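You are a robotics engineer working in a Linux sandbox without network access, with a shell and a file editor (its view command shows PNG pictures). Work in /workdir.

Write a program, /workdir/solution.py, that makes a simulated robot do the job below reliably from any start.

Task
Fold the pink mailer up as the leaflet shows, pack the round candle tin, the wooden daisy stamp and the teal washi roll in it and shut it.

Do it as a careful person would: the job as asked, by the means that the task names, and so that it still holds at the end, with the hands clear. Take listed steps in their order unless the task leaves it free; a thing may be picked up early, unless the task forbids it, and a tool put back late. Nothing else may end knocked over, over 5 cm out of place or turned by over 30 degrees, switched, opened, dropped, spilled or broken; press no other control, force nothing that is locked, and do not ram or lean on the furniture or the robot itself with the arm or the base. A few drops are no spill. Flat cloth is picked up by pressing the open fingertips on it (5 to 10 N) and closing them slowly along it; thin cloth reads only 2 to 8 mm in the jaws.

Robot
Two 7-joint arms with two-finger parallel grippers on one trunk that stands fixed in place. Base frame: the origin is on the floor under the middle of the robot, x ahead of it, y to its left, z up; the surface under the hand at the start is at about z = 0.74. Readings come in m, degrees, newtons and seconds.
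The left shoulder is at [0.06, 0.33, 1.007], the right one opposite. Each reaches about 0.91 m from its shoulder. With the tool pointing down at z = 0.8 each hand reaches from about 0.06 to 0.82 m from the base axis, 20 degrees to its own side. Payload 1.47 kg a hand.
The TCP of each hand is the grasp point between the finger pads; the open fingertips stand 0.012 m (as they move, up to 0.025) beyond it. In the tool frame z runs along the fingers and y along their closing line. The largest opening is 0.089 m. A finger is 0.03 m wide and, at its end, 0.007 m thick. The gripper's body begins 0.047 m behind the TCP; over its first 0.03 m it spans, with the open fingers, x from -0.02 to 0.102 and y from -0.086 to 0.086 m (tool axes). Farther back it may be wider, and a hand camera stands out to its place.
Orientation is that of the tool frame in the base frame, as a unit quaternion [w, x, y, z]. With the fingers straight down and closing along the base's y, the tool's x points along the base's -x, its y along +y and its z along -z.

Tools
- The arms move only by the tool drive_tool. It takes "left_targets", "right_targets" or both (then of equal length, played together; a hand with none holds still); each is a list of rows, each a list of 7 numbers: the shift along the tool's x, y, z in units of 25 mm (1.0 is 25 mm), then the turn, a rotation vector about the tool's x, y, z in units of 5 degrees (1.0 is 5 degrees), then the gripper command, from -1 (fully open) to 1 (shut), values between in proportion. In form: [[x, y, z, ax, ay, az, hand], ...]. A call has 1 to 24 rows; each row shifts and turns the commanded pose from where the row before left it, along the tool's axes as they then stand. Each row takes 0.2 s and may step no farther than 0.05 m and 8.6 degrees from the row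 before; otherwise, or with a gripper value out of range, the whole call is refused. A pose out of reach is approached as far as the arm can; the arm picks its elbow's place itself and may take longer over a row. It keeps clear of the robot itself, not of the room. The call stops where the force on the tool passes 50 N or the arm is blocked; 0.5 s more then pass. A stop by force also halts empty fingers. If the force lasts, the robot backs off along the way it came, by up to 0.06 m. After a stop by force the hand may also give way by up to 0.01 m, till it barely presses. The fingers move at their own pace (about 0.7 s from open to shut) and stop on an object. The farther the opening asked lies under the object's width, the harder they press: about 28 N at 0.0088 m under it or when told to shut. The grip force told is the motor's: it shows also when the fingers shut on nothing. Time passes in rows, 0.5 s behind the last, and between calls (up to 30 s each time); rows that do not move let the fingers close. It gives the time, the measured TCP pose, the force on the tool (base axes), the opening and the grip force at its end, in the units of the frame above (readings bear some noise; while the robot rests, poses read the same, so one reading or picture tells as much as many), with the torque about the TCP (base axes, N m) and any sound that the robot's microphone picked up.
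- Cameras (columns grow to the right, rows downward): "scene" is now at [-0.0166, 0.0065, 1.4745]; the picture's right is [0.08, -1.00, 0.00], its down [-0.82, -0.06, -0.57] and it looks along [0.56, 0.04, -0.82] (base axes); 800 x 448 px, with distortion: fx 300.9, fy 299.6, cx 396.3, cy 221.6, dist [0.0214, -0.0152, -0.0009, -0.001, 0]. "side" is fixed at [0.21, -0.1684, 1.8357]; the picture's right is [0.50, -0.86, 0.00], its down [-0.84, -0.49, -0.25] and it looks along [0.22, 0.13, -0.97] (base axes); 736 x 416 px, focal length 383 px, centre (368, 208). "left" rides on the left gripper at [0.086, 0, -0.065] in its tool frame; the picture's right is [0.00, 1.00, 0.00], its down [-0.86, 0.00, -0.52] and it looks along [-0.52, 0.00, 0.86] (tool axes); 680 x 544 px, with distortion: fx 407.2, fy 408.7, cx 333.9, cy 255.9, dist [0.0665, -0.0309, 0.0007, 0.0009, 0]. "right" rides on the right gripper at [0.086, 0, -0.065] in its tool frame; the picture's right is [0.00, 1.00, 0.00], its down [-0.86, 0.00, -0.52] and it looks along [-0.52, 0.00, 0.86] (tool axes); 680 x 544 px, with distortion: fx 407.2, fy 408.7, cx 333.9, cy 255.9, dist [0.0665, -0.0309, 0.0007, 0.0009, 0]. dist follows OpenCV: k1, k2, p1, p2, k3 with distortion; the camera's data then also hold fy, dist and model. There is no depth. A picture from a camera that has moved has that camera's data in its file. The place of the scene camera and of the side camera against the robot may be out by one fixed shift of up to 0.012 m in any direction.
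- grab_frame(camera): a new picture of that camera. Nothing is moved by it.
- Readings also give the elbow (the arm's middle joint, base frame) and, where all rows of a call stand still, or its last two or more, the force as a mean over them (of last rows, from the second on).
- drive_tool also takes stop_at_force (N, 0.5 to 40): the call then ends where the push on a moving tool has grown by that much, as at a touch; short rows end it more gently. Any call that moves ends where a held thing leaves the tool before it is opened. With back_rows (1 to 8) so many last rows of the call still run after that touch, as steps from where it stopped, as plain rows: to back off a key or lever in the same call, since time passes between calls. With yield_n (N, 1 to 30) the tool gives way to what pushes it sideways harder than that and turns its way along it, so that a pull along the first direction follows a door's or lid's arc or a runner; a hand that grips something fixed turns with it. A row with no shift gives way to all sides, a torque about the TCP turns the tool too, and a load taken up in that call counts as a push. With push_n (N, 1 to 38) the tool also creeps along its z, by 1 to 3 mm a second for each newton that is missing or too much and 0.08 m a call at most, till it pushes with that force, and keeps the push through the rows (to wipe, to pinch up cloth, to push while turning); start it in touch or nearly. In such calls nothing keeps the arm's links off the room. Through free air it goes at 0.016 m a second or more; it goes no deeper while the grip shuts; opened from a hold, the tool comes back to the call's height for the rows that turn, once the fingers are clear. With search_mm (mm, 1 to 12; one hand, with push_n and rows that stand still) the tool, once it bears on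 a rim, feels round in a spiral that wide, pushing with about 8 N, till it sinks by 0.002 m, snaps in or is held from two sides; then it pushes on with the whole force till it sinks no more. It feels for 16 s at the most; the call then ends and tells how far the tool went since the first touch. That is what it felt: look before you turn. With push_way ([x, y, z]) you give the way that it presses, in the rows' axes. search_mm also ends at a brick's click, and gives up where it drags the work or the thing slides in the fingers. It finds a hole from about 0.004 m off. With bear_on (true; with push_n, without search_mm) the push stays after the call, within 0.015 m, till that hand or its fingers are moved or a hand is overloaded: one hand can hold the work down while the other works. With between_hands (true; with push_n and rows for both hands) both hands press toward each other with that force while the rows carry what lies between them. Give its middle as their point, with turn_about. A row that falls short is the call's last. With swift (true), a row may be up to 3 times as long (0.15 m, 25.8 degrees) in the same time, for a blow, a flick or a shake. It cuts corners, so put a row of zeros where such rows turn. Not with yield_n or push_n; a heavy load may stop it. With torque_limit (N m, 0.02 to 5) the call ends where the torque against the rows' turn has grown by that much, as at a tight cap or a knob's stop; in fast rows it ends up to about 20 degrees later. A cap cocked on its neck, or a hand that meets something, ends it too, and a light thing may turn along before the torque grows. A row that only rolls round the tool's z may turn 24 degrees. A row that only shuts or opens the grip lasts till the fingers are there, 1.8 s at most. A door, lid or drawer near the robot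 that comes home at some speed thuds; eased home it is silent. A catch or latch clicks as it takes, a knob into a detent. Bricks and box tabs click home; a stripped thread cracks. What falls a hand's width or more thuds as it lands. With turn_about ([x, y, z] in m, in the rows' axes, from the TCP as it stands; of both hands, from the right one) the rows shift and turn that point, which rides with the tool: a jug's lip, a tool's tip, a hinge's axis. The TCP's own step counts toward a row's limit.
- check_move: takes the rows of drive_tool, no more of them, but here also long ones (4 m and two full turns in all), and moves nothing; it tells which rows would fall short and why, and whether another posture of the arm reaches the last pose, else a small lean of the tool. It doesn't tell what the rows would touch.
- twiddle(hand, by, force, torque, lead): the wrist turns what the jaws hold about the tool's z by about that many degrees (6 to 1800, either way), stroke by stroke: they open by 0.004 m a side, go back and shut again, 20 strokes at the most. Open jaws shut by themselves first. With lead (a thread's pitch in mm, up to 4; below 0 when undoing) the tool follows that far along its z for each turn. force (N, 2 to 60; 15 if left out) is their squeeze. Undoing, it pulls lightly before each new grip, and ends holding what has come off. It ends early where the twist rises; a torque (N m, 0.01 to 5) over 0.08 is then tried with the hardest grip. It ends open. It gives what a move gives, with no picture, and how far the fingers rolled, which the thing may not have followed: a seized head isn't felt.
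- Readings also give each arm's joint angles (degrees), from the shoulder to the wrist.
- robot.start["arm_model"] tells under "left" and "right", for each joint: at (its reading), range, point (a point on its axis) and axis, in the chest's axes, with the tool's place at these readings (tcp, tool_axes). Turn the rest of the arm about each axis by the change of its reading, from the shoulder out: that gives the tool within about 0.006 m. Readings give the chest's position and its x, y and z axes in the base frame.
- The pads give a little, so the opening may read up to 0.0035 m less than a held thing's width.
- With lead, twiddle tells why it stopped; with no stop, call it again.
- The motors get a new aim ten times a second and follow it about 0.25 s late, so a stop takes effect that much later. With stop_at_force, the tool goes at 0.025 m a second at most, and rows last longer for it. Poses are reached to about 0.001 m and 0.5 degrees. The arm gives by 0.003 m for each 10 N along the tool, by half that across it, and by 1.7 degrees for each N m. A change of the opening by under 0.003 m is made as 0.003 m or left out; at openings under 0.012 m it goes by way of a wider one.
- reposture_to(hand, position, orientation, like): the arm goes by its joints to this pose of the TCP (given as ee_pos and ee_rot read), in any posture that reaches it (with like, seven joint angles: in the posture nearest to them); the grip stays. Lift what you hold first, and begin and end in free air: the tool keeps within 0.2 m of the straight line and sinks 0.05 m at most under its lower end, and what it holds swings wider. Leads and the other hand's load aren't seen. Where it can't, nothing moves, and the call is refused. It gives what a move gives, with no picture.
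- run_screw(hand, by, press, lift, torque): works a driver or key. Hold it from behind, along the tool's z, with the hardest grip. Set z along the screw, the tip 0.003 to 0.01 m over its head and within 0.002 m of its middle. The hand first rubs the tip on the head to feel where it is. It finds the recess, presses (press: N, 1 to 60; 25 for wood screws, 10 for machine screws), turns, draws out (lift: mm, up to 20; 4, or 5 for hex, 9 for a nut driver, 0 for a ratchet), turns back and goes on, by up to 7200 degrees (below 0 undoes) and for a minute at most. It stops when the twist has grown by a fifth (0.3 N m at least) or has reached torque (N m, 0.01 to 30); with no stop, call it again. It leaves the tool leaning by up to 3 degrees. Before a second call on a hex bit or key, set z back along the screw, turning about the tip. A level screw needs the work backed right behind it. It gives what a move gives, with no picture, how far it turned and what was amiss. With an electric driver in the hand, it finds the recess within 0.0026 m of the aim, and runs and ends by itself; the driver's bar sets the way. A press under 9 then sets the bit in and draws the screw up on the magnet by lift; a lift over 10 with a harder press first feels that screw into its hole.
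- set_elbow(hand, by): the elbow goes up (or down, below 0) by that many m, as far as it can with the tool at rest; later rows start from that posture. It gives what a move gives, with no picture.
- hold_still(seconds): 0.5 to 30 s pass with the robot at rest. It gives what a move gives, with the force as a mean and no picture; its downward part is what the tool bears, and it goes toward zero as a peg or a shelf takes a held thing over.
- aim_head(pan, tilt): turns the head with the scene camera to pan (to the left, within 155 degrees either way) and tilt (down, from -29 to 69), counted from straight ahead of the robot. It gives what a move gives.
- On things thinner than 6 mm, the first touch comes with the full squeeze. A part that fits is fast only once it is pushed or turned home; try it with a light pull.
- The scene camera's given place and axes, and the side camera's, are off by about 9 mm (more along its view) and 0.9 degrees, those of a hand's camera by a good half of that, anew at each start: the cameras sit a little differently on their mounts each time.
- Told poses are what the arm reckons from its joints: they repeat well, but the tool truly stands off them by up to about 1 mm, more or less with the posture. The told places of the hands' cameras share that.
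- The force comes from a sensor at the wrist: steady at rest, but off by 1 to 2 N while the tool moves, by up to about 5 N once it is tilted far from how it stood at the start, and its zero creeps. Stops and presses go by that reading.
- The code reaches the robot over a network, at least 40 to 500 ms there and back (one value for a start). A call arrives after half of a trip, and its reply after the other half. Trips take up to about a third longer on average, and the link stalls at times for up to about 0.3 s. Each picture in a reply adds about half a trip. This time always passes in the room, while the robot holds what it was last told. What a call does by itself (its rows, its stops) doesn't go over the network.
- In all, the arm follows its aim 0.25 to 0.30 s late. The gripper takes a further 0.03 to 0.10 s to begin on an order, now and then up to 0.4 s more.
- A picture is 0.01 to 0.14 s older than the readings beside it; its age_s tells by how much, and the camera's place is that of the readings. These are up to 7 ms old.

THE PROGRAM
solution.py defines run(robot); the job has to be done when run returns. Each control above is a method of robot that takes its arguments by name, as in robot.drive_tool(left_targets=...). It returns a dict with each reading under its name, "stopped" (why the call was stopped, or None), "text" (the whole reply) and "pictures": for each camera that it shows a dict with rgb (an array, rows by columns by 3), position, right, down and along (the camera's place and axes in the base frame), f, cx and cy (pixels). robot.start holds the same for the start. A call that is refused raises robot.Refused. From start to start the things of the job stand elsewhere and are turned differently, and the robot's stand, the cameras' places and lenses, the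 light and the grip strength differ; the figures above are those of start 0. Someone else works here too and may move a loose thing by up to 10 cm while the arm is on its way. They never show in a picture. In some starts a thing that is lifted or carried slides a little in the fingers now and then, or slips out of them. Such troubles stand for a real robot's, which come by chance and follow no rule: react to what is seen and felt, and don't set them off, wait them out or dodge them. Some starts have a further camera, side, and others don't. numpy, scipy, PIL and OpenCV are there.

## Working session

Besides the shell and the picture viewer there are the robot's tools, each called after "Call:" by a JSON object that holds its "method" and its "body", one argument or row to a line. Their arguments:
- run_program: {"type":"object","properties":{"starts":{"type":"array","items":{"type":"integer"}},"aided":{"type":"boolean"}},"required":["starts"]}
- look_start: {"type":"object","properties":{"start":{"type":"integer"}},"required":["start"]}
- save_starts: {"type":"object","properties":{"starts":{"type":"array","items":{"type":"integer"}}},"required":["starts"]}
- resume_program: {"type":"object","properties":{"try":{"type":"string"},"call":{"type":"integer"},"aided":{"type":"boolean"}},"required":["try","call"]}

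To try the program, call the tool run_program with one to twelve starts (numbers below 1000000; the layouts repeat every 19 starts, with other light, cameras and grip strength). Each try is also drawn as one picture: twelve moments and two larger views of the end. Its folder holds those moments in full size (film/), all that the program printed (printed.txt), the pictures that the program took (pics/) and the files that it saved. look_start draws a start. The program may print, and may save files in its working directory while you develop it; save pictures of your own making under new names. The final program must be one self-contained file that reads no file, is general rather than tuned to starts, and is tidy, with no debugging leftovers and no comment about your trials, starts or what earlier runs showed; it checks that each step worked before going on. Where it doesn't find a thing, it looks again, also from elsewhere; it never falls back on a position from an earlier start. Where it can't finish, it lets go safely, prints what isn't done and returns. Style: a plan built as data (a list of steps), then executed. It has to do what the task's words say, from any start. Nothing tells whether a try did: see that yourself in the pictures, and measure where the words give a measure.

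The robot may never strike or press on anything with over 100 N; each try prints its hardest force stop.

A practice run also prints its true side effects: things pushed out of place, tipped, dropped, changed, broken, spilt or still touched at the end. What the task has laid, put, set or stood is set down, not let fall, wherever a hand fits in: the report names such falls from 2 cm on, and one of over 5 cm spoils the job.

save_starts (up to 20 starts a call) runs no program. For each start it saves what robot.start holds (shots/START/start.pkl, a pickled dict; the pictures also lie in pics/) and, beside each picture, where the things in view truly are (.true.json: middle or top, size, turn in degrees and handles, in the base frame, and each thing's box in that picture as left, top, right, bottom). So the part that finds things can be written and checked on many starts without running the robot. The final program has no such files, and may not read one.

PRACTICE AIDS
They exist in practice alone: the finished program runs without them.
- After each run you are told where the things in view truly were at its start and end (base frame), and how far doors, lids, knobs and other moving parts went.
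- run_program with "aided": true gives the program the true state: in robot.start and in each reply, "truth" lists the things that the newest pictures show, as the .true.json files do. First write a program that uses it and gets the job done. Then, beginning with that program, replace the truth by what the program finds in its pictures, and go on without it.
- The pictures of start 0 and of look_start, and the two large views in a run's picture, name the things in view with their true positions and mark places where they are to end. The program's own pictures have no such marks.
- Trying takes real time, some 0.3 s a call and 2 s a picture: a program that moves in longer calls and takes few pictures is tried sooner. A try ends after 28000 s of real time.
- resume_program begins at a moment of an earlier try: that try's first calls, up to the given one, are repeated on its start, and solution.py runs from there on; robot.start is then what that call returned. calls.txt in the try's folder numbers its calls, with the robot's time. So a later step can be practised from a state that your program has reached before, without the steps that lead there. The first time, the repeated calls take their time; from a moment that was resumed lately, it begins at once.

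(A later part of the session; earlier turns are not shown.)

Call:
{"method": "run_program", "body": {
  "starts": [49,54,43,44,45,46]
}}

```text
start 49: the program ran to its end; ended at 937 s after 510 calls; force stops 0; side effects: none; picture: runs/122_start49/film.png
truly, at the start (base frame, m): pink mailer middle [0.483, -0.113, 0.741], turned -77.0 degrees; round candle tin middle [0.626, -0.289, 0.751], turned 100.0 degrees; pink mailer inside top [0.486, -0.112, 0.743], turned -77.0 degrees; wooden daisy stamp middle [0.54, 0.377, 0.749], turned 7.0 degrees; washi roll middle [0.392, -0.318, 0.748], turned -69.0 degrees; pink mailer left inner wall middle [0.44, 0.074, 0.741], turned to 0.0 degrees (shut 90.0, open 0.0); pink mailer left wall top middle [0.447, 0.043, 0.741], turned to 0.0 degrees (shut 90.0, open 0.0); pink mailer left back ear middle [0.538, 0.023, 0.741], turned to 0.0 degrees (shut 90.0, open 0.0); pink mailer left outer wall middle [0.454, 0.011, 0.741], turned to -0.0 degrees (shut 90.0, open 0.0); pink mailer left lid wing middle [0.625, 0.03, 0.741], turned to 0.0 degrees (shut 90.0, open 0.0); pink mailer left front ear middle [0.374, -0.015, 0.741], turned to -0.0 degrees (shut 90.0, open 0.0); pink mailer back wall middle [0.566, -0.094, 0.741], turned to -0.0 degrees (shut 90.0, open 0.0); pink mailer lid middle [0.648, -0.075, 0.741], turned to -0.0 degrees (shut 90.0, open 0.0); pink mailer right front ear middle [0.427, -0.248, 0.741], turned to -0.0 degrees (shut 90.0, open 0.0); washi roll middle [0.42, 0.31, 0.748], turned 0.0 degrees; pink mailer right outer wall middle [0.511, -0.237, 0.741], turned to -0.0 degrees (shut 90.0, open 0.0)
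truly, at the end (base frame, m): pink mailer middle [0.491, -0.072, 0.741], turned -90.0 degrees; round candle tin middle [0.488, -0.024, 0.754], turned 82.0 degrees; pink mailer inside top [0.495, -0.072, 0.743], turned -90.0 degrees; wooden daisy stamp middle [0.487, -0.071, 0.752], turned 0.0 degrees; washi roll middle [0.488, -0.125, 0.751], turned -99.0 degrees; pink mailer right wall top middle [0.491, -0.167, 0.8], turned to 89.9 degrees (shut 90.0, open 0.0); pink mailer left wall top middle [0.491, 0.024, 0.799], turned to 93.6 degrees (shut 90.0, open 0.0); pink mailer right lid wing middle [0.492, -0.159, 0.776], turned to 89.2 degrees (shut 90.0, open 0.0); pink mailer right outer wall middle [0.491, -0.17, 0.771], turned to 89.5 degrees (shut 90.0, open 0.0); pink mailer left lid wing middle [0.492, 0.016, 0.776], turned to 89.8 degrees (shut 90.0, open 0.0); pink mailer left outer wall middle [0.491, 0.027, 0.771], turned to 89.5 degrees (shut 90.0, open 0.0); pink mailer right inner wall middle [0.491, -0.163, 0.771], turned to 89.4 degrees (shut 90.0, open 0.0); pink mailer right back ear middle [0.522, -0.167, 0.769], turned to 89.5 degrees (shut 90.0, open 0.0); pink mailer left back ear middle [0.522, 0.024, 0.769], turned to 89.5 degrees (shut 90.0, open 0.0); pink mailer left inner wall middle [0.491, 0.02, 0.771], turned to 85.7 degrees (shut 90.0, open 0.0); pink mailer right front ear middle [0.459, -0.167, 0.769], turned to 89.5 degrees (shut 90.0, open 0.0)
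truly, parts that move: pink mailer left inner wall turns from 90 (shut) to 0 (open) degrees: 0 at the start, 0 to 109.1 on the way, 85.7 at the end; pink mailer left wall top turns from 90 (shut) to 0 (open) degrees: 0 at the start, 0 to 99.3 on the way, 93.6 at the end; pink mailer left back ear turns from 90 (shut) to 0 (open) degrees: 0 at the start, -68 to 166 on the way, 89.5 at the end; pink mailer left outer wall turns from 90 (shut) to 0 (open) degrees: -0 at the start, -0 to 90.4 on the way, 89.5 at the end; pink mailer left lid wing turns from 90 (shut) to 0 (open) degrees: 0 at the start, 0 to 172 on the way, 89.8 at the end; pink mailer left front ear turns from 90 (shut) to 0 (open) degrees: -0 at the start, -77.4 to 163.7 on the way, 89.5 at the end; pink mailer back wall turns from 90 (shut) to 0 (open) degrees: -0 at the start, -0 to 157.7 on the way, 91 at the end; pink mailer lid turns from 90 (shut) to 0 (open) degrees: -0 at the start, -66.5 to 91.3 on the way, 91.3 at the end
slide the blank to the table's edge: the fingers did not close on the round candle tin
slide the blank to the table's edge: not so yet
The mailer is packed and shut.

start 54: the program ran to its end; ended at 1029 s after 578 calls; force stops 0; side effects: none; picture: runs/122_start54/film.png
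truly, at the start (base frame, m): pink mailer middle [0.554, 0.228, 0.741], turned 167.0 degrees; round candle tin middle [0.346, -0.069, 0.751], turned -93.0 degrees; pink mailer inside top [0.553, 0.224, 0.743], turned 167.0 degrees; wooden daisy stamp middle [0.499, 0.418, 0.749], turned 177.0 degrees; washi roll middle [0.433, -0.118, 0.748], turned -134.0 degrees; washi roll middle [0.42, 0.46, 0.748], turned 0.0 degrees; pink mailer right front ear middle [0.456, 0.336, 0.741], turned to -0.0 degrees (shut 90.0, open 0.0); pink mailer right wall top middle [0.398, 0.263, 0.741], turned to 0.0 degrees (shut 90.0, open 0.0); pink mailer right inner wall middle [0.367, 0.27, 0.741], turned to 0.0 degrees (shut 90.0, open 0.0); pink mailer right outer wall middle [0.43, 0.256, 0.741], turned to -0.0 degrees (shut 90.0, open 0.0); pink mailer front wall middle [0.573, 0.311, 0.741], turned to 0.0 degrees (shut 90.0, open 0.0); pink mailer tuck flap middle [0.499, -0.016, 0.741], turned to -0.0 degrees (shut 90.0, open 0.0); pink mailer right lid wing middle [0.411, 0.086, 0.741], turned to 0.0 degrees (shut 90.0, open 0.0); pink mailer lid middle [0.517, 0.063, 0.741], turned to -0.0 degrees (shut 90.0, open 0.0); pink mailer right back ear middle [0.419, 0.172, 0.741], turned to 0.0 degrees (shut 90.0, open 0.0); pink mailer back wall middle [0.535, 0.145, 0.741], turned to -0.0 degrees (shut 90.0, open 0.0)
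truly, at the end (base frame, m): pink mailer middle [0.492, 0.014, 0.741], turned -92.0 degrees; round candle tin middle [0.49, 0.065, 0.754], turned -64.0 degrees; pink mailer inside top [0.496, 0.014, 0.743], turned -92.0 degrees; washi roll middle [0.487, -0.036, 0.751], turned -160.0 degrees; pink mailer right wall top middle [0.489, -0.081, 0.8], turned to 88.5 degrees (shut 90.0, open 0.0); pink mailer left wall top middle [0.495, 0.109, 0.799], turned to 90.6 degrees (shut 90.0, open 0.0); pink mailer right lid wing middle [0.49, -0.074, 0.776], turned to 88.9 degrees (shut 90.0, open 0.0); pink mailer left lid wing middle [0.495, 0.101, 0.776], turned to 88.9 degrees (shut 90.0, open 0.0); pink mailer right outer wall middle [0.489, -0.085, 0.771], turned to 89.5 degrees (shut 90.0, open 0.0); pink mailer left outer wall middle [0.495, 0.112, 0.771], turned to 89.5 degrees (shut 90.0, open 0.0); pink mailer right back ear middle [0.52, -0.082, 0.769], turned to 89.5 degrees (shut 90.0, open 0.0); pink mailer right inner wall middle [0.489, -0.078, 0.771], turned to 90.8 degrees (shut 90.0, open 0.0); pink mailer left inner wall middle [0.495, 0.105, 0.771], turned to 88.7 degrees (shut 90.0, open 0.0); pink mailer left back ear middle [0.526, 0.108, 0.769], turned to 89.5 degrees (shut 90.0, open 0.0); pink mailer left front ear middle [0.463, 0.11, 0.77], turned to 89.5 degrees (shut 90.0, open 0.0); pink mailer right front ear middle [0.457, -0.08, 0.77], turned to 89.5 degrees (shut 90.0, open 0.0)
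truly, parts that move: pink mailer right front ear turns from 90 (shut) to 0 (open) degrees: -0 at the start, -75.6 to 158.3 on the way, 89.5 at the end; pink mailer right wall top turns from 90 (shut) to 0 (open) degrees: 0 at the start, 0 to 96.3 on the way, 88.5 at the end; pink mailer right inner wall turns from 90 (shut) to 0 (open) degrees: 0 at the start, 0 to 109.9 on the way, 90.8 at the end; pink mailer right outer wall turns from 90 (shut) to 0 (open) degrees: -0 at the start, -0 to 90.4 on the way, 89.5 at the end; pink mailer front wall turns from 90 (shut) to 0 (open) degrees: 0 at the start, 0 to 160.4 on the way, 89.2 at the end; pink mailer tuck flap turns from 90 (shut) to 0 (open) degrees: -0 at the start, -0 to 107.6 on the way, 88.5 at the end; pink mailer right lid wing turns from 90 (shut) to 0 (open) degrees: 0 at the start, 0 to 172 on the way, 88.9 at the end; pink mailer lid turns from 90 (shut) to 0 (open) degrees: -0 at the start, -65.3 to 91.1 on the way, 91.1 at the end
fold in the left front ear: not so yet
fold in the right front ear: not so yet
The mailer is packed and shut.

start 43: the program ran to its end; ended at 1061 s after 611 calls; force stops 1, the hardest at 50 N; side effects: none; picture: runs/122_start43/film.png
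truly, at the start (base frame, m): pink mailer middle [0.602, 0.093, 0.741], turned -88.0 degrees; round candle tin middle [0.595, -0.205, 0.751], turned -45.0 degrees; pink mailer inside top [0.606, 0.093, 0.743], turned -88.0 degrees; wooden daisy stamp middle [0.576, 0.499, 0.749], turned 112.0 degrees; washi roll middle [0.731, -0.109, 0.748], turned 110.0 degrees; pink mailer left front ear middle [0.513, 0.21, 0.741], turned to -0.0 degrees (shut 90.0, open 0.0); washi roll middle [0.52, 0.41, 0.748], turned 0.0 degrees; pink mailer left inner wall middle [0.595, 0.285, 0.741], turned to 0.0 degrees (shut 90.0, open 0.0); pink mailer left wall top middle [0.596, 0.253, 0.741], turned to 0.0 degrees (shut 90.0, open 0.0); pink mailer left outer wall middle [0.597, 0.221, 0.741], turned to -0.0 degrees (shut 90.0, open 0.0); pink mailer front wall middle [0.517, 0.09, 0.741], turned to 0.0 degrees (shut 90.0, open 0.0); pink mailer right front ear middle [0.522, -0.029, 0.741], turned to -0.0 degrees (shut 90.0, open 0.0); pink mailer left back ear middle [0.682, 0.216, 0.741], turned to 0.0 degrees (shut 90.0, open 0.0); pink mailer right inner wall middle [0.609, -0.098, 0.741], turned to 0.0 degrees (shut 90.0, open 0.0); pink mailer right wall top middle [0.608, -0.066, 0.741], turned to 0.0 degrees (shut 90.0, open 0.0); pink mailer right outer wall middle [0.606, -0.034, 0.741], turned to -0.0 degrees (shut 90.0, open 0.0)
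truly, at the end (base frame, m): pink mailer middle [0.488, -0.051, 0.741], turned -94.0 degrees; round candle tin middle [0.49, -0.001, 0.754], turned -30.0 degrees; pink mailer inside top [0.492, -0.051, 0.743], turned -94.0 degrees; washi roll middle [0.481, -0.104, 0.751], turned 92.0 degrees; pink mailer right wall top middle [0.481, -0.146, 0.799], turned to 93.5 degrees (shut 90.0, open 0.0); pink mailer left wall top middle [0.495, 0.044, 0.8], turned to 89.5 degrees (shut 90.0, open 0.0); pink mailer right lid wing middle [0.482, -0.138, 0.776], turned to 88.9 degrees (shut 90.0, open 0.0); pink mailer right outer wall middle [0.481, -0.149, 0.771], turned to 89.5 degrees (shut 90.0, open 0.0); pink mailer left lid wing middle [0.495, 0.036, 0.776], turned to 89.1 degrees (shut 90.0, open 0.0); pink mailer left outer wall middle [0.495, 0.047, 0.771], turned to 89.5 degrees (shut 90.0, open 0.0); pink mailer right back ear middle [0.512, -0.148, 0.769], turned to 89.5 degrees (shut 90.0, open 0.0); pink mailer right inner wall middle [0.481, -0.142, 0.771], turned to 85.8 degrees (shut 90.0, open 0.0); pink mailer left inner wall middle [0.495, 0.04, 0.771], turned to 89.7 degrees (shut 90.0, open 0.0); pink mailer left back ear middle [0.526, 0.042, 0.769], turned to 89.5 degrees (shut 90.0, open 0.0); pink mailer left front ear middle [0.463, 0.046, 0.77], turned to 89.5 degrees (shut 90.0, open 0.0); pink mailer right front ear middle [0.449, -0.144, 0.77], turned to 89.5 degrees (shut 90.0, open 0.0)
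truly, parts that move: pink mailer left front ear turns from 90 (shut) to 0 (open) degrees: -0 at the start, -74.7 to 159.7 on the way, 89.5 at the end; pink mailer left inner wall turns from 90 (shut) to 0 (open) degrees: 0 at the start, 0 to 108.4 on the way, 89.7 at the end; pink mailer left wall top turns from 90 (shut) to 0 (open) degrees: 0 at the start, 0 to 99.5 on the way, 89.5 at the end; pink mailer left outer wall turns from 90 (shut) to 0 (open) degrees: -0 at the start, -0 to 90.4 on the way, 89.5 at the end; pink mailer front wall turns from 90 (shut) to 0 (open) degrees: 0 at the start, 0 to 160 on the way, 89.2 at the end; pink mailer right front ear turns from 90 (shut) to 0 (open) degrees: -0 at the start, -74.7 to 160.3 on the way, 89.5 at the end; pink mailer left back ear turns from 90 (shut) to 0 (open) degrees: 0 at the start, -64.3 to 162.1 on the way, 89.5 at the end; pink mailer right inner wall turns from 90 (shut) to 0 (open) degrees: 0 at the start, 0 to 109.7 on the way, 85.8 at the end
fold and lock the left side: stopped in row 1 (right hand): the force on the tool passed its limit at 50 N (the readings are from after the stop); the commanded pose is now the measured one
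fold and lock the left side: not so yet
pack the round candle tin: it slipped from the fingers
pack the round candle tin: not so yet
pack the teal washi roll: it slipped from the fingers
pack the teal washi roll: not so yet
The mailer is packed and shut.

start 44: the program ran to its end; ended at 925 s after 522 calls; force stops 0; side effects: none; picture: runs/122_start44/film.png
truly, at the start (base frame, m): pink mailer middle [0.488, 0.072, 0.741], turned -112.0 degrees; round candle tin middle [0.539, -0.207, 0.751], turned 122.0 degrees; pink mailer inside top [0.491, 0.07, 0.743], turned -112.0 degrees; wooden daisy stamp middle [0.504, 0.387, 0.749], turned 174.0 degrees; washi roll middle [0.408, -0.21, 0.748], turned 49.0 degrees; pink mailer left front ear middle [0.454, 0.214, 0.741], turned to -0.0 degrees (shut 90.0, open 0.0); pink mailer front wall middle [0.409, 0.104, 0.741], turned to 0.0 degrees (shut 90.0, open 0.0); pink mailer left outer wall middle [0.535, 0.19, 0.741], turned to -0.0 degrees (shut 90.0, open 0.0); pink mailer left wall top middle [0.548, 0.22, 0.741], turned to 0.0 degrees (shut 90.0, open 0.0); pink mailer left inner wall middle [0.559, 0.249, 0.741], turned to 0.0 degrees (shut 90.0, open 0.0); pink mailer left back ear middle [0.611, 0.151, 0.741], turned to 0.0 degrees (shut 90.0, open 0.0); pink mailer back wall middle [0.567, 0.04, 0.741], turned to -0.0 degrees (shut 90.0, open 0.0); pink mailer right front ear middle [0.365, -0.008, 0.741], turned to -0.0 degrees (shut 90.0, open 0.0); pink mailer right outer wall middle [0.44, -0.046, 0.741], turned to -0.0 degrees (shut 90.0, open 0.0); pink mailer right inner wall middle [0.416, -0.106, 0.741], turned to 0.0 degrees (shut 90.0, open 0.0); pink mailer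 right wall top middle [0.428, -0.076, 0.741], turned to 0.0 degrees (shut 90.0, open 0.0)
truly, at the end (base frame, m): pink mailer middle [0.496, -0.032, 0.741], turned -90.0 degrees; round candle tin middle [0.494, 0.017, 0.754], turned 107.0 degrees; pink mailer inside top [0.5, -0.032, 0.743], turned -90.0 degrees; wooden daisy stamp middle [0.494, -0.033, 0.752], turned 180.0 degrees; washi roll middle [0.494, -0.084, 0.751], turned 30.0 degrees; pink mailer right wall top middle [0.496, -0.128, 0.8], turned to 90.3 degrees (shut 90.0, open 0.0); pink mailer left wall top middle [0.497, 0.063, 0.799], turned to 93.6 degrees (shut 90.0, open 0.0); pink mailer right lid wing middle [0.496, -0.12, 0.776], turned to 88.9 degrees (shut 90.0, open 0.0); pink mailer right outer wall middle [0.496, -0.131, 0.771], turned to 89.5 degrees (shut 90.0, open 0.0); pink mailer left lid wing middle [0.497, 0.055, 0.776], turned to 88.9 degrees (shut 90.0, open 0.0); pink mailer left outer wall middle [0.497, 0.066, 0.771], turned to 89.5 degrees (shut 90.0, open 0.0); pink mailer right back ear middle [0.527, -0.128, 0.769], turned to 89.5 degrees (shut 90.0, open 0.0); pink mailer right inner wall middle [0.496, -0.124, 0.771], turned to 88.9 degrees (shut 90.0, open 0.0); pink mailer left back ear middle [0.528, 0.062, 0.769], turned to 89.5 degrees (shut 90.0, open 0.0); pink mailer left inner wall middle [0.497, 0.059, 0.771], turned to 85.7 degrees (shut 90.0, open 0.0); pink mailer right front ear middle [0.464, -0.127, 0.77], turned to 89.5 degrees (shut 90.0, open 0.0)
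truly, parts that move: pink mailer left front ear turns from 90 (shut) to 0 (open) degrees: -0 at the start, -77.7 to 161.3 on the way, 89.5 at the end; pink mailer front wall turns from 90 (shut) to 0 (open) degrees: 0 at the start, 0 to 161.2 on the way, 89.2 at the end; pink mailer left outer wall turns from 90 (shut) to 0 (open) degrees: -0 at the start, -0 to 90.4 on the way, 89.5 at the end; pink mailer left wall top turns from 90 (shut) to 0 (open) degrees: 0 at the start, 0 to 99.4 on the way, 93.6 at the end; pink mailer left inner wall turns from 90 (shut) to 0 (open) degrees: 0 at the start, 0 to 108.5 on the way, 85.7 at the end; pink mailer left back ear turns from 90 (shut) to 0 (open) degrees: 0 at the start, -66.3 to 160 on the way, 89.5 at the end; pink mailer back wall turns from 90 (shut) to 0 (open) degrees: -0 at the start, -0 to 157.2 on the way, 91.2 at the end; pink mailer right front ear turns from 90 (shut) to 0 (open) degrees: -0 at the start, -77.7 to 156.6 on the way, 89.5 at the end
slide the blank to the table's edge: the fingers did not close on the teal washi roll
slide the blank to the table's edge: not so yet
The mailer is packed and shut.

start 45: the program ran to its end; ended at 965 s after 517 calls; force stops 0; side effects: none; picture: runs/122_start45/film.png
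truly, at the start (base frame, m): pink mailer middle [0.521, 0.107, 0.741], turned -76.0 degrees; round candle tin middle [0.402, -0.104, 0.751], turned 179.0 degrees; pink mailer inside top [0.525, 0.108, 0.743], turned -76.0 degrees; wooden daisy stamp middle [0.516, 0.398, 0.749], turned -150.0 degrees; washi roll middle [0.453, -0.27, 0.748], turned 137.0 degrees; washi roll middle [0.42, 0.36, 0.748], turned 0.0 degrees; pink mailer left inner wall middle [0.473, 0.292, 0.741], turned to 0.0 degrees (shut 90.0, open 0.0); pink mailer left wall top middle [0.481, 0.262, 0.741], turned to 0.0 degrees (shut 90.0, open 0.0); pink mailer left front ear middle [0.41, 0.202, 0.741], turned to -0.0 degrees (shut 90.0, open 0.0); pink mailer left outer wall middle [0.489, 0.23, 0.741], turned to -0.0 degrees (shut 90.0, open 0.0); pink mailer right front ear middle [0.47, -0.03, 0.741], turned to -0.0 degrees (shut 90.0, open 0.0); pink mailer right inner wall middle [0.569, -0.079, 0.741], turned to 0.0 degrees (shut 90.0, open 0.0); pink mailer right wall top middle [0.561, -0.048, 0.741], turned to 0.0 degrees (shut 90.0, open 0.0); pink mailer left back ear middle [0.573, 0.244, 0.741], turned to 0.0 degrees (shut 90.0, open 0.0); pink mailer right outer wall middle [0.553, -0.017, 0.741], turned to -0.0 degrees (shut 90.0, open 0.0); pink mailer front wall middle [0.438, 0.085, 0.741], turned to 0.0 degrees (shut 90.0, open 0.0)
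truly, at the end (base frame, m): pink mailer middle [0.492, -0.022, 0.741], turned -91.0 degrees; round candle tin middle [0.489, 0.027, 0.754], turned 134.0 degrees; pink mailer inside top [0.496, -0.022, 0.743], turned -91.0 degrees; washi roll middle [0.487, -0.076, 0.751], turned 91.0 degrees; pink mailer right wall top middle [0.491, -0.117, 0.799], turned to 93.5 degrees (shut 90.0, open 0.0); pink mailer left wall top middle [0.493, 0.073, 0.8], turned to 88.2 degrees (shut 90.0, open 0.0); pink mailer right lid wing middle [0.491, -0.109, 0.776], turned to 89.7 degrees (shut 90.0, open 0.0); pink mailer right outer wall middle [0.491, -0.12, 0.771], turned to 89.5 degrees (shut 90.0, open 0.0); pink mailer left lid wing middle [0.493, 0.065, 0.776], turned to 89.7 degrees (shut 90.0, open 0.0); pink mailer left outer wall middle [0.493, 0.077, 0.771], turned to 89.5 degrees (shut 90.0, open 0.0); pink mailer right back ear middle [0.522, -0.117, 0.769], turned to 89.5 degrees (shut 90.0, open 0.0); pink mailer right inner wall middle [0.491, -0.113, 0.771], turned to 85.8 degrees (shut 90.0, open 0.0); pink mailer left inner wall middle [0.493, 0.07, 0.771], turned to 91.1 degrees (shut 90.0, open 0.0); pink mailer left back ear middle [0.524, 0.073, 0.769], turned to 89.5 degrees (shut 90.0, open 0.0); pink mailer right front ear middle [0.459, -0.116, 0.77], turned to 89.5 degrees (shut 90.0, open 0.0); pink mailer left front ear middle [0.461, 0.074, 0.77], turned to 89.5 degrees (shut 90.0, open 0.0)
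truly, parts that move: pink mailer left inner wall turns from 90 (shut) to 0 (open) degrees: 0 at the start, 0 to 110.1 on the way, 91.1 at the end; pink mailer left wall top turns from 90 (shut) to 0 (open) degrees: 0 at the start, 0 to 99.1 on the way, 88.2 at the end; pink mailer left front ear turns from 90 (shut) to 0 (open) degrees: -0 at the start, -77.4 to 156.7 on the way, 89.5 at the end; pink mailer left outer wall turns from 90 (shut) to 0 (open) degrees: -0 at the start, -0 to 90.4 on the way, 89.5 at the end; pink mailer right front ear turns from 90 (shut) to 0 (open) degrees: -0 at the start, -77.4 to 160.3 on the way, 89.5 at the end; pink mailer right inner wall turns from 90 (shut) to 0 (open) degrees: 0 at the start, 0 to 109.6 on the way, 85.8 at the end; pink mailer right wall top turns from 90 (shut) to 0 (open) degrees: 0 at the start, 0 to 96.8 on the way, 93.5 at the end; pink mailer left back ear turns from 90 (shut) to 0 (open) degrees: 0 at the start, -66.6 to 167.2 on the way, 89.5 at the end
The mailer is packed and shut.

start 46: the program ran to its end; ended at 1106 s after 526 calls; force stops 0; side effects: none; picture: runs/122_start46/film.png
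truly, at the start (base frame, m): pink mailer middle [0.456, 0.072, 0.741], turned -81.0 degrees; round candle tin middle [0.681, -0.19, 0.751], turned 37.0 degrees; pink mailer inside top [0.46, 0.073, 0.743], turned -81.0 degrees; wooden daisy stamp middle [0.564, 0.392, 0.749], turned -173.0 degrees; washi roll middle [0.378, -0.184, 0.748], turned 163.0 degrees; pink mailer left outer wall middle [0.435, 0.198, 0.741], turned to -0.0 degrees (shut 90.0, open 0.0); pink mailer left wall top middle [0.43, 0.23, 0.741], turned to 0.0 degrees (shut 90.0, open 0.0); pink mailer left inner wall middle [0.425, 0.261, 0.741], turned to 0.0 degrees (shut 90.0, open 0.0); pink mailer left front ear middle [0.353, 0.177, 0.741], turned to -0.0 degrees (shut 90.0, open 0.0); pink mailer left back ear middle [0.52, 0.204, 0.741], turned to 0.0 degrees (shut 90.0, open 0.0); pink mailer front wall middle [0.372, 0.058, 0.741], turned to 0.0 degrees (shut 90.0, open 0.0); pink mailer back wall middle [0.541, 0.086, 0.741], turned to -0.0 degrees (shut 90.0, open 0.0); pink mailer right front ear middle [0.393, -0.06, 0.741], turned to -0.0 degrees (shut 90.0, open 0.0); pink mailer left lid wing middle [0.606, 0.207, 0.741], turned to 0.0 degrees (shut 90.0, open 0.0); washi roll middle [0.42, 0.41, 0.748], turned 0.0 degrees; pink mailer right wall top middle [0.482, -0.085, 0.741], turned to 0.0 degrees (shut 90.0, open 0.0)
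truly, at the end (base frame, m): pink mailer middle [0.486, 0.006, 0.741], turned -90.0 degrees; round candle tin middle [0.482, 0.055, 0.754], turned 23.0 degrees; wooden daisy stamp middle [0.483, 0.007, 0.752], turned -179.0 degrees; washi roll middle [0.484, -0.047, 0.751], turned 106.0 degrees; pink mailer right wall top middle [0.487, -0.089, 0.8], turned to 88.0 degrees (shut 90.0, open 0.0); pink mailer left wall top middle [0.486, 0.102, 0.799], turned to 93.6 degrees (shut 90.0, open 0.0); pink mailer right lid wing middle [0.487, -0.08, 0.776], turned to 90.4 degrees (shut 90.0, open 0.0); pink mailer right outer wall middle [0.487, -0.092, 0.771], turned to 89.5 degrees (shut 90.0, open 0.0); pink mailer left lid wing middle [0.486, 0.093, 0.776], turned to 90.1 degrees (shut 90.0, open 0.0); pink mailer left outer wall middle [0.486, 0.105, 0.771], turned to 89.5 degrees (shut 90.0, open 0.0); pink mailer right inner wall middle [0.487, -0.085, 0.771], turned to 91.3 degrees (shut 90.0, open 0.0); pink mailer left back ear middle [0.517, 0.102, 0.769], turned to 89.5 degrees (shut 90.0, open 0.0); pink mailer left inner wall middle [0.486, 0.098, 0.771], turned to 85.6 degrees (shut 90.0, open 0.0); pink mailer right front ear middle [0.455, -0.089, 0.77], turned to 89.5 degrees (shut 90.0, open 0.0); pink mailer left front ear middle [0.454, 0.101, 0.77], turned to 89.5 degrees (shut 90.0, open 0.0); pink mailer lid middle [0.487, 0.006, 0.797], turned to 91.1 degrees (shut 90.0, open 0.0)
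truly, parts that move: pink mailer left outer wall turns from 90 (shut) to 0 (open) degrees: -0 at the start, -0 to 90.4 on the way, 89.5 at the end; pink mailer left wall top turns from 90 (shut) to 0 (open) degrees: 0 at the start, 0 to 99.3 on the way, 93.6 at the end; pink mailer left inner wall turns from 90 (shut) to 0 (open) degrees: 0 at the start, 0 to 108.3 on the way, 85.6 at the end; pink mailer left front ear turns from 90 (shut) to 0 (open) degrees: -0 at the start, -77.5 to 170.7 on the way, 89.5 at the end; pink mailer left back ear turns from 90 (shut) to 0 (open) degrees: 0 at the start, -67 to 160.3 on the way, 89.5 at the end; pink mailer front wall turns from 90 (shut) to 0 (open) degrees: 0 at the start, 0 to 161.1 on the way, 89.2 at the end; pink mailer back wall turns from 90 (shut) to 0 (open) degrees: -0 at the start, -0 to 157.4 on the way, 91.2 at the end; pink mailer right front ear turns from 90 (shut) to 0 (open) degrees: -0 at the start, -77.5 to 157.3 on the way, 89.5 at the end
pack the wooden daisy stamp: the fingers did not close on the wooden daisy stamp
pack the wooden daisy stamp: not so yet
The mailer is packed and shut.
```

```bash
cd /workdir; cat > dev/ends.py <<'E'
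import sys,glob,cv2,numpy as np
rows=[[],[]]
for d in sys.argv[1:]:
    R=sorted(glob.glob(d+'/pics/*_right.png')); L=sorted(glob.glob(d+'/pics/*_left.png'))
    def teal(f):
        h=cv2.cvtColor(cv2.imread(f)[150:420,230:500],cv2.COLOR_BGR2HSV); return ((h[...,0]>78)&(h[...,0]<100)&(h[...,1]>90)&(h[...,2]>50)).sum()
    both=[f for f in R if any(abs(int(l.split('/')[-1][:3])-int(f.split('/')[-1][:3]))<=1 for l in L)]
    pre=[f for f in both[:-1] if teal(f)>40][-1]
    for r,f in zip(rows,(pre,R[-1])):
        c=cv2.resize(cv2.imread(f)[130:420,215:485],(310,333),interpolation=cv2.INTER_CUBIC); cv2.putText(c,d.split('_')[-1]+' '+f.split('/')[-1][:3],(5,20),0,0.6,(0,160,0),2); r.append(c)
cv2.imwrite('v/b.png',np.vstack([np.hstack(r) for r in rows]))
E
python3 dev/ends.py runs/122_start{49,54,43,44,45,46}; awk 'NR>=325 && NR<=440 {printf "%s:%.1f%s ", $1, $2-p, substr($4,1,1)} {p=$2}' runs/122_start43/calls.txt
```

```text
325:1.0d 326:2.6d 327:0.1g 328:0.1g 329:0.2g 330:3.7d 331:0.1g 332:0.1g 333:1.6d 334:1.2d 335:1.9d 336:0.8d 337:0.8d 338:0.1g 339:0.1g 340:4.8d 341:5.5d 342:1.0d 343:2.4d 344:2.1d 345:4.1d 346:1.3d 347:1.4d 348:0.8d 349:1.8d 350:0.6d 351:0.8d 352:1.3d 353:1.4d 354:0.8d 355:1.3d 356:1.0d 357:1.0d 358:2.0d 359:1.6d 360:2.7d 361:4.0d 362:0.1g 363:0.1g 364:0.2g 365:3.1d 366:0.1g 367:0.1g 368:2.0d 369:1.2d 370:1.8d 371:0.8d 372:0.8d 373:0.1g 374:0.2g 375:4.9d 376:3.7d 377:1.4d 378:4.0d 379:0.8d 380:1.4d 381:1.3d 382:0.8d 383:1.4d 384:1.3d 385:0.8d 386:1.4d 387:1.3d 388:1.5d 389:1.4d 390:1.8d 391:1.6d 392:2.2d 393:1.8d 394:1.2d 395:4.1d 396:1.0d 397:1.6d 398:1.0d 399:1.0d 400:1.6d 401:2.2d 402:1.8d 403:1.0d 404:4.0d 405:1.5d 406:1.5d 407:1.0d 408:1.1d 409:1.5d 410:2.2d 411:1.8d 412:4.1d 413:1.0d 414:2.7r 415:1.0d 416:1.6d 417:2.8d 418:0.1g 419:0.1g 420:0.2g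 421:6.7d 422:4.0d 423:0.1g 424:0.2g 425:1.6d 426:1.2d 427:2.0d 428:1.0d 429:0.9d 430:0.1g 431:0.1g 432:4.1d 433:2.6d 434:3.8d 435:3.3d 436:2.0d 437:2.8d 438:3.8d 439:1.9d 440:5.5d 
```

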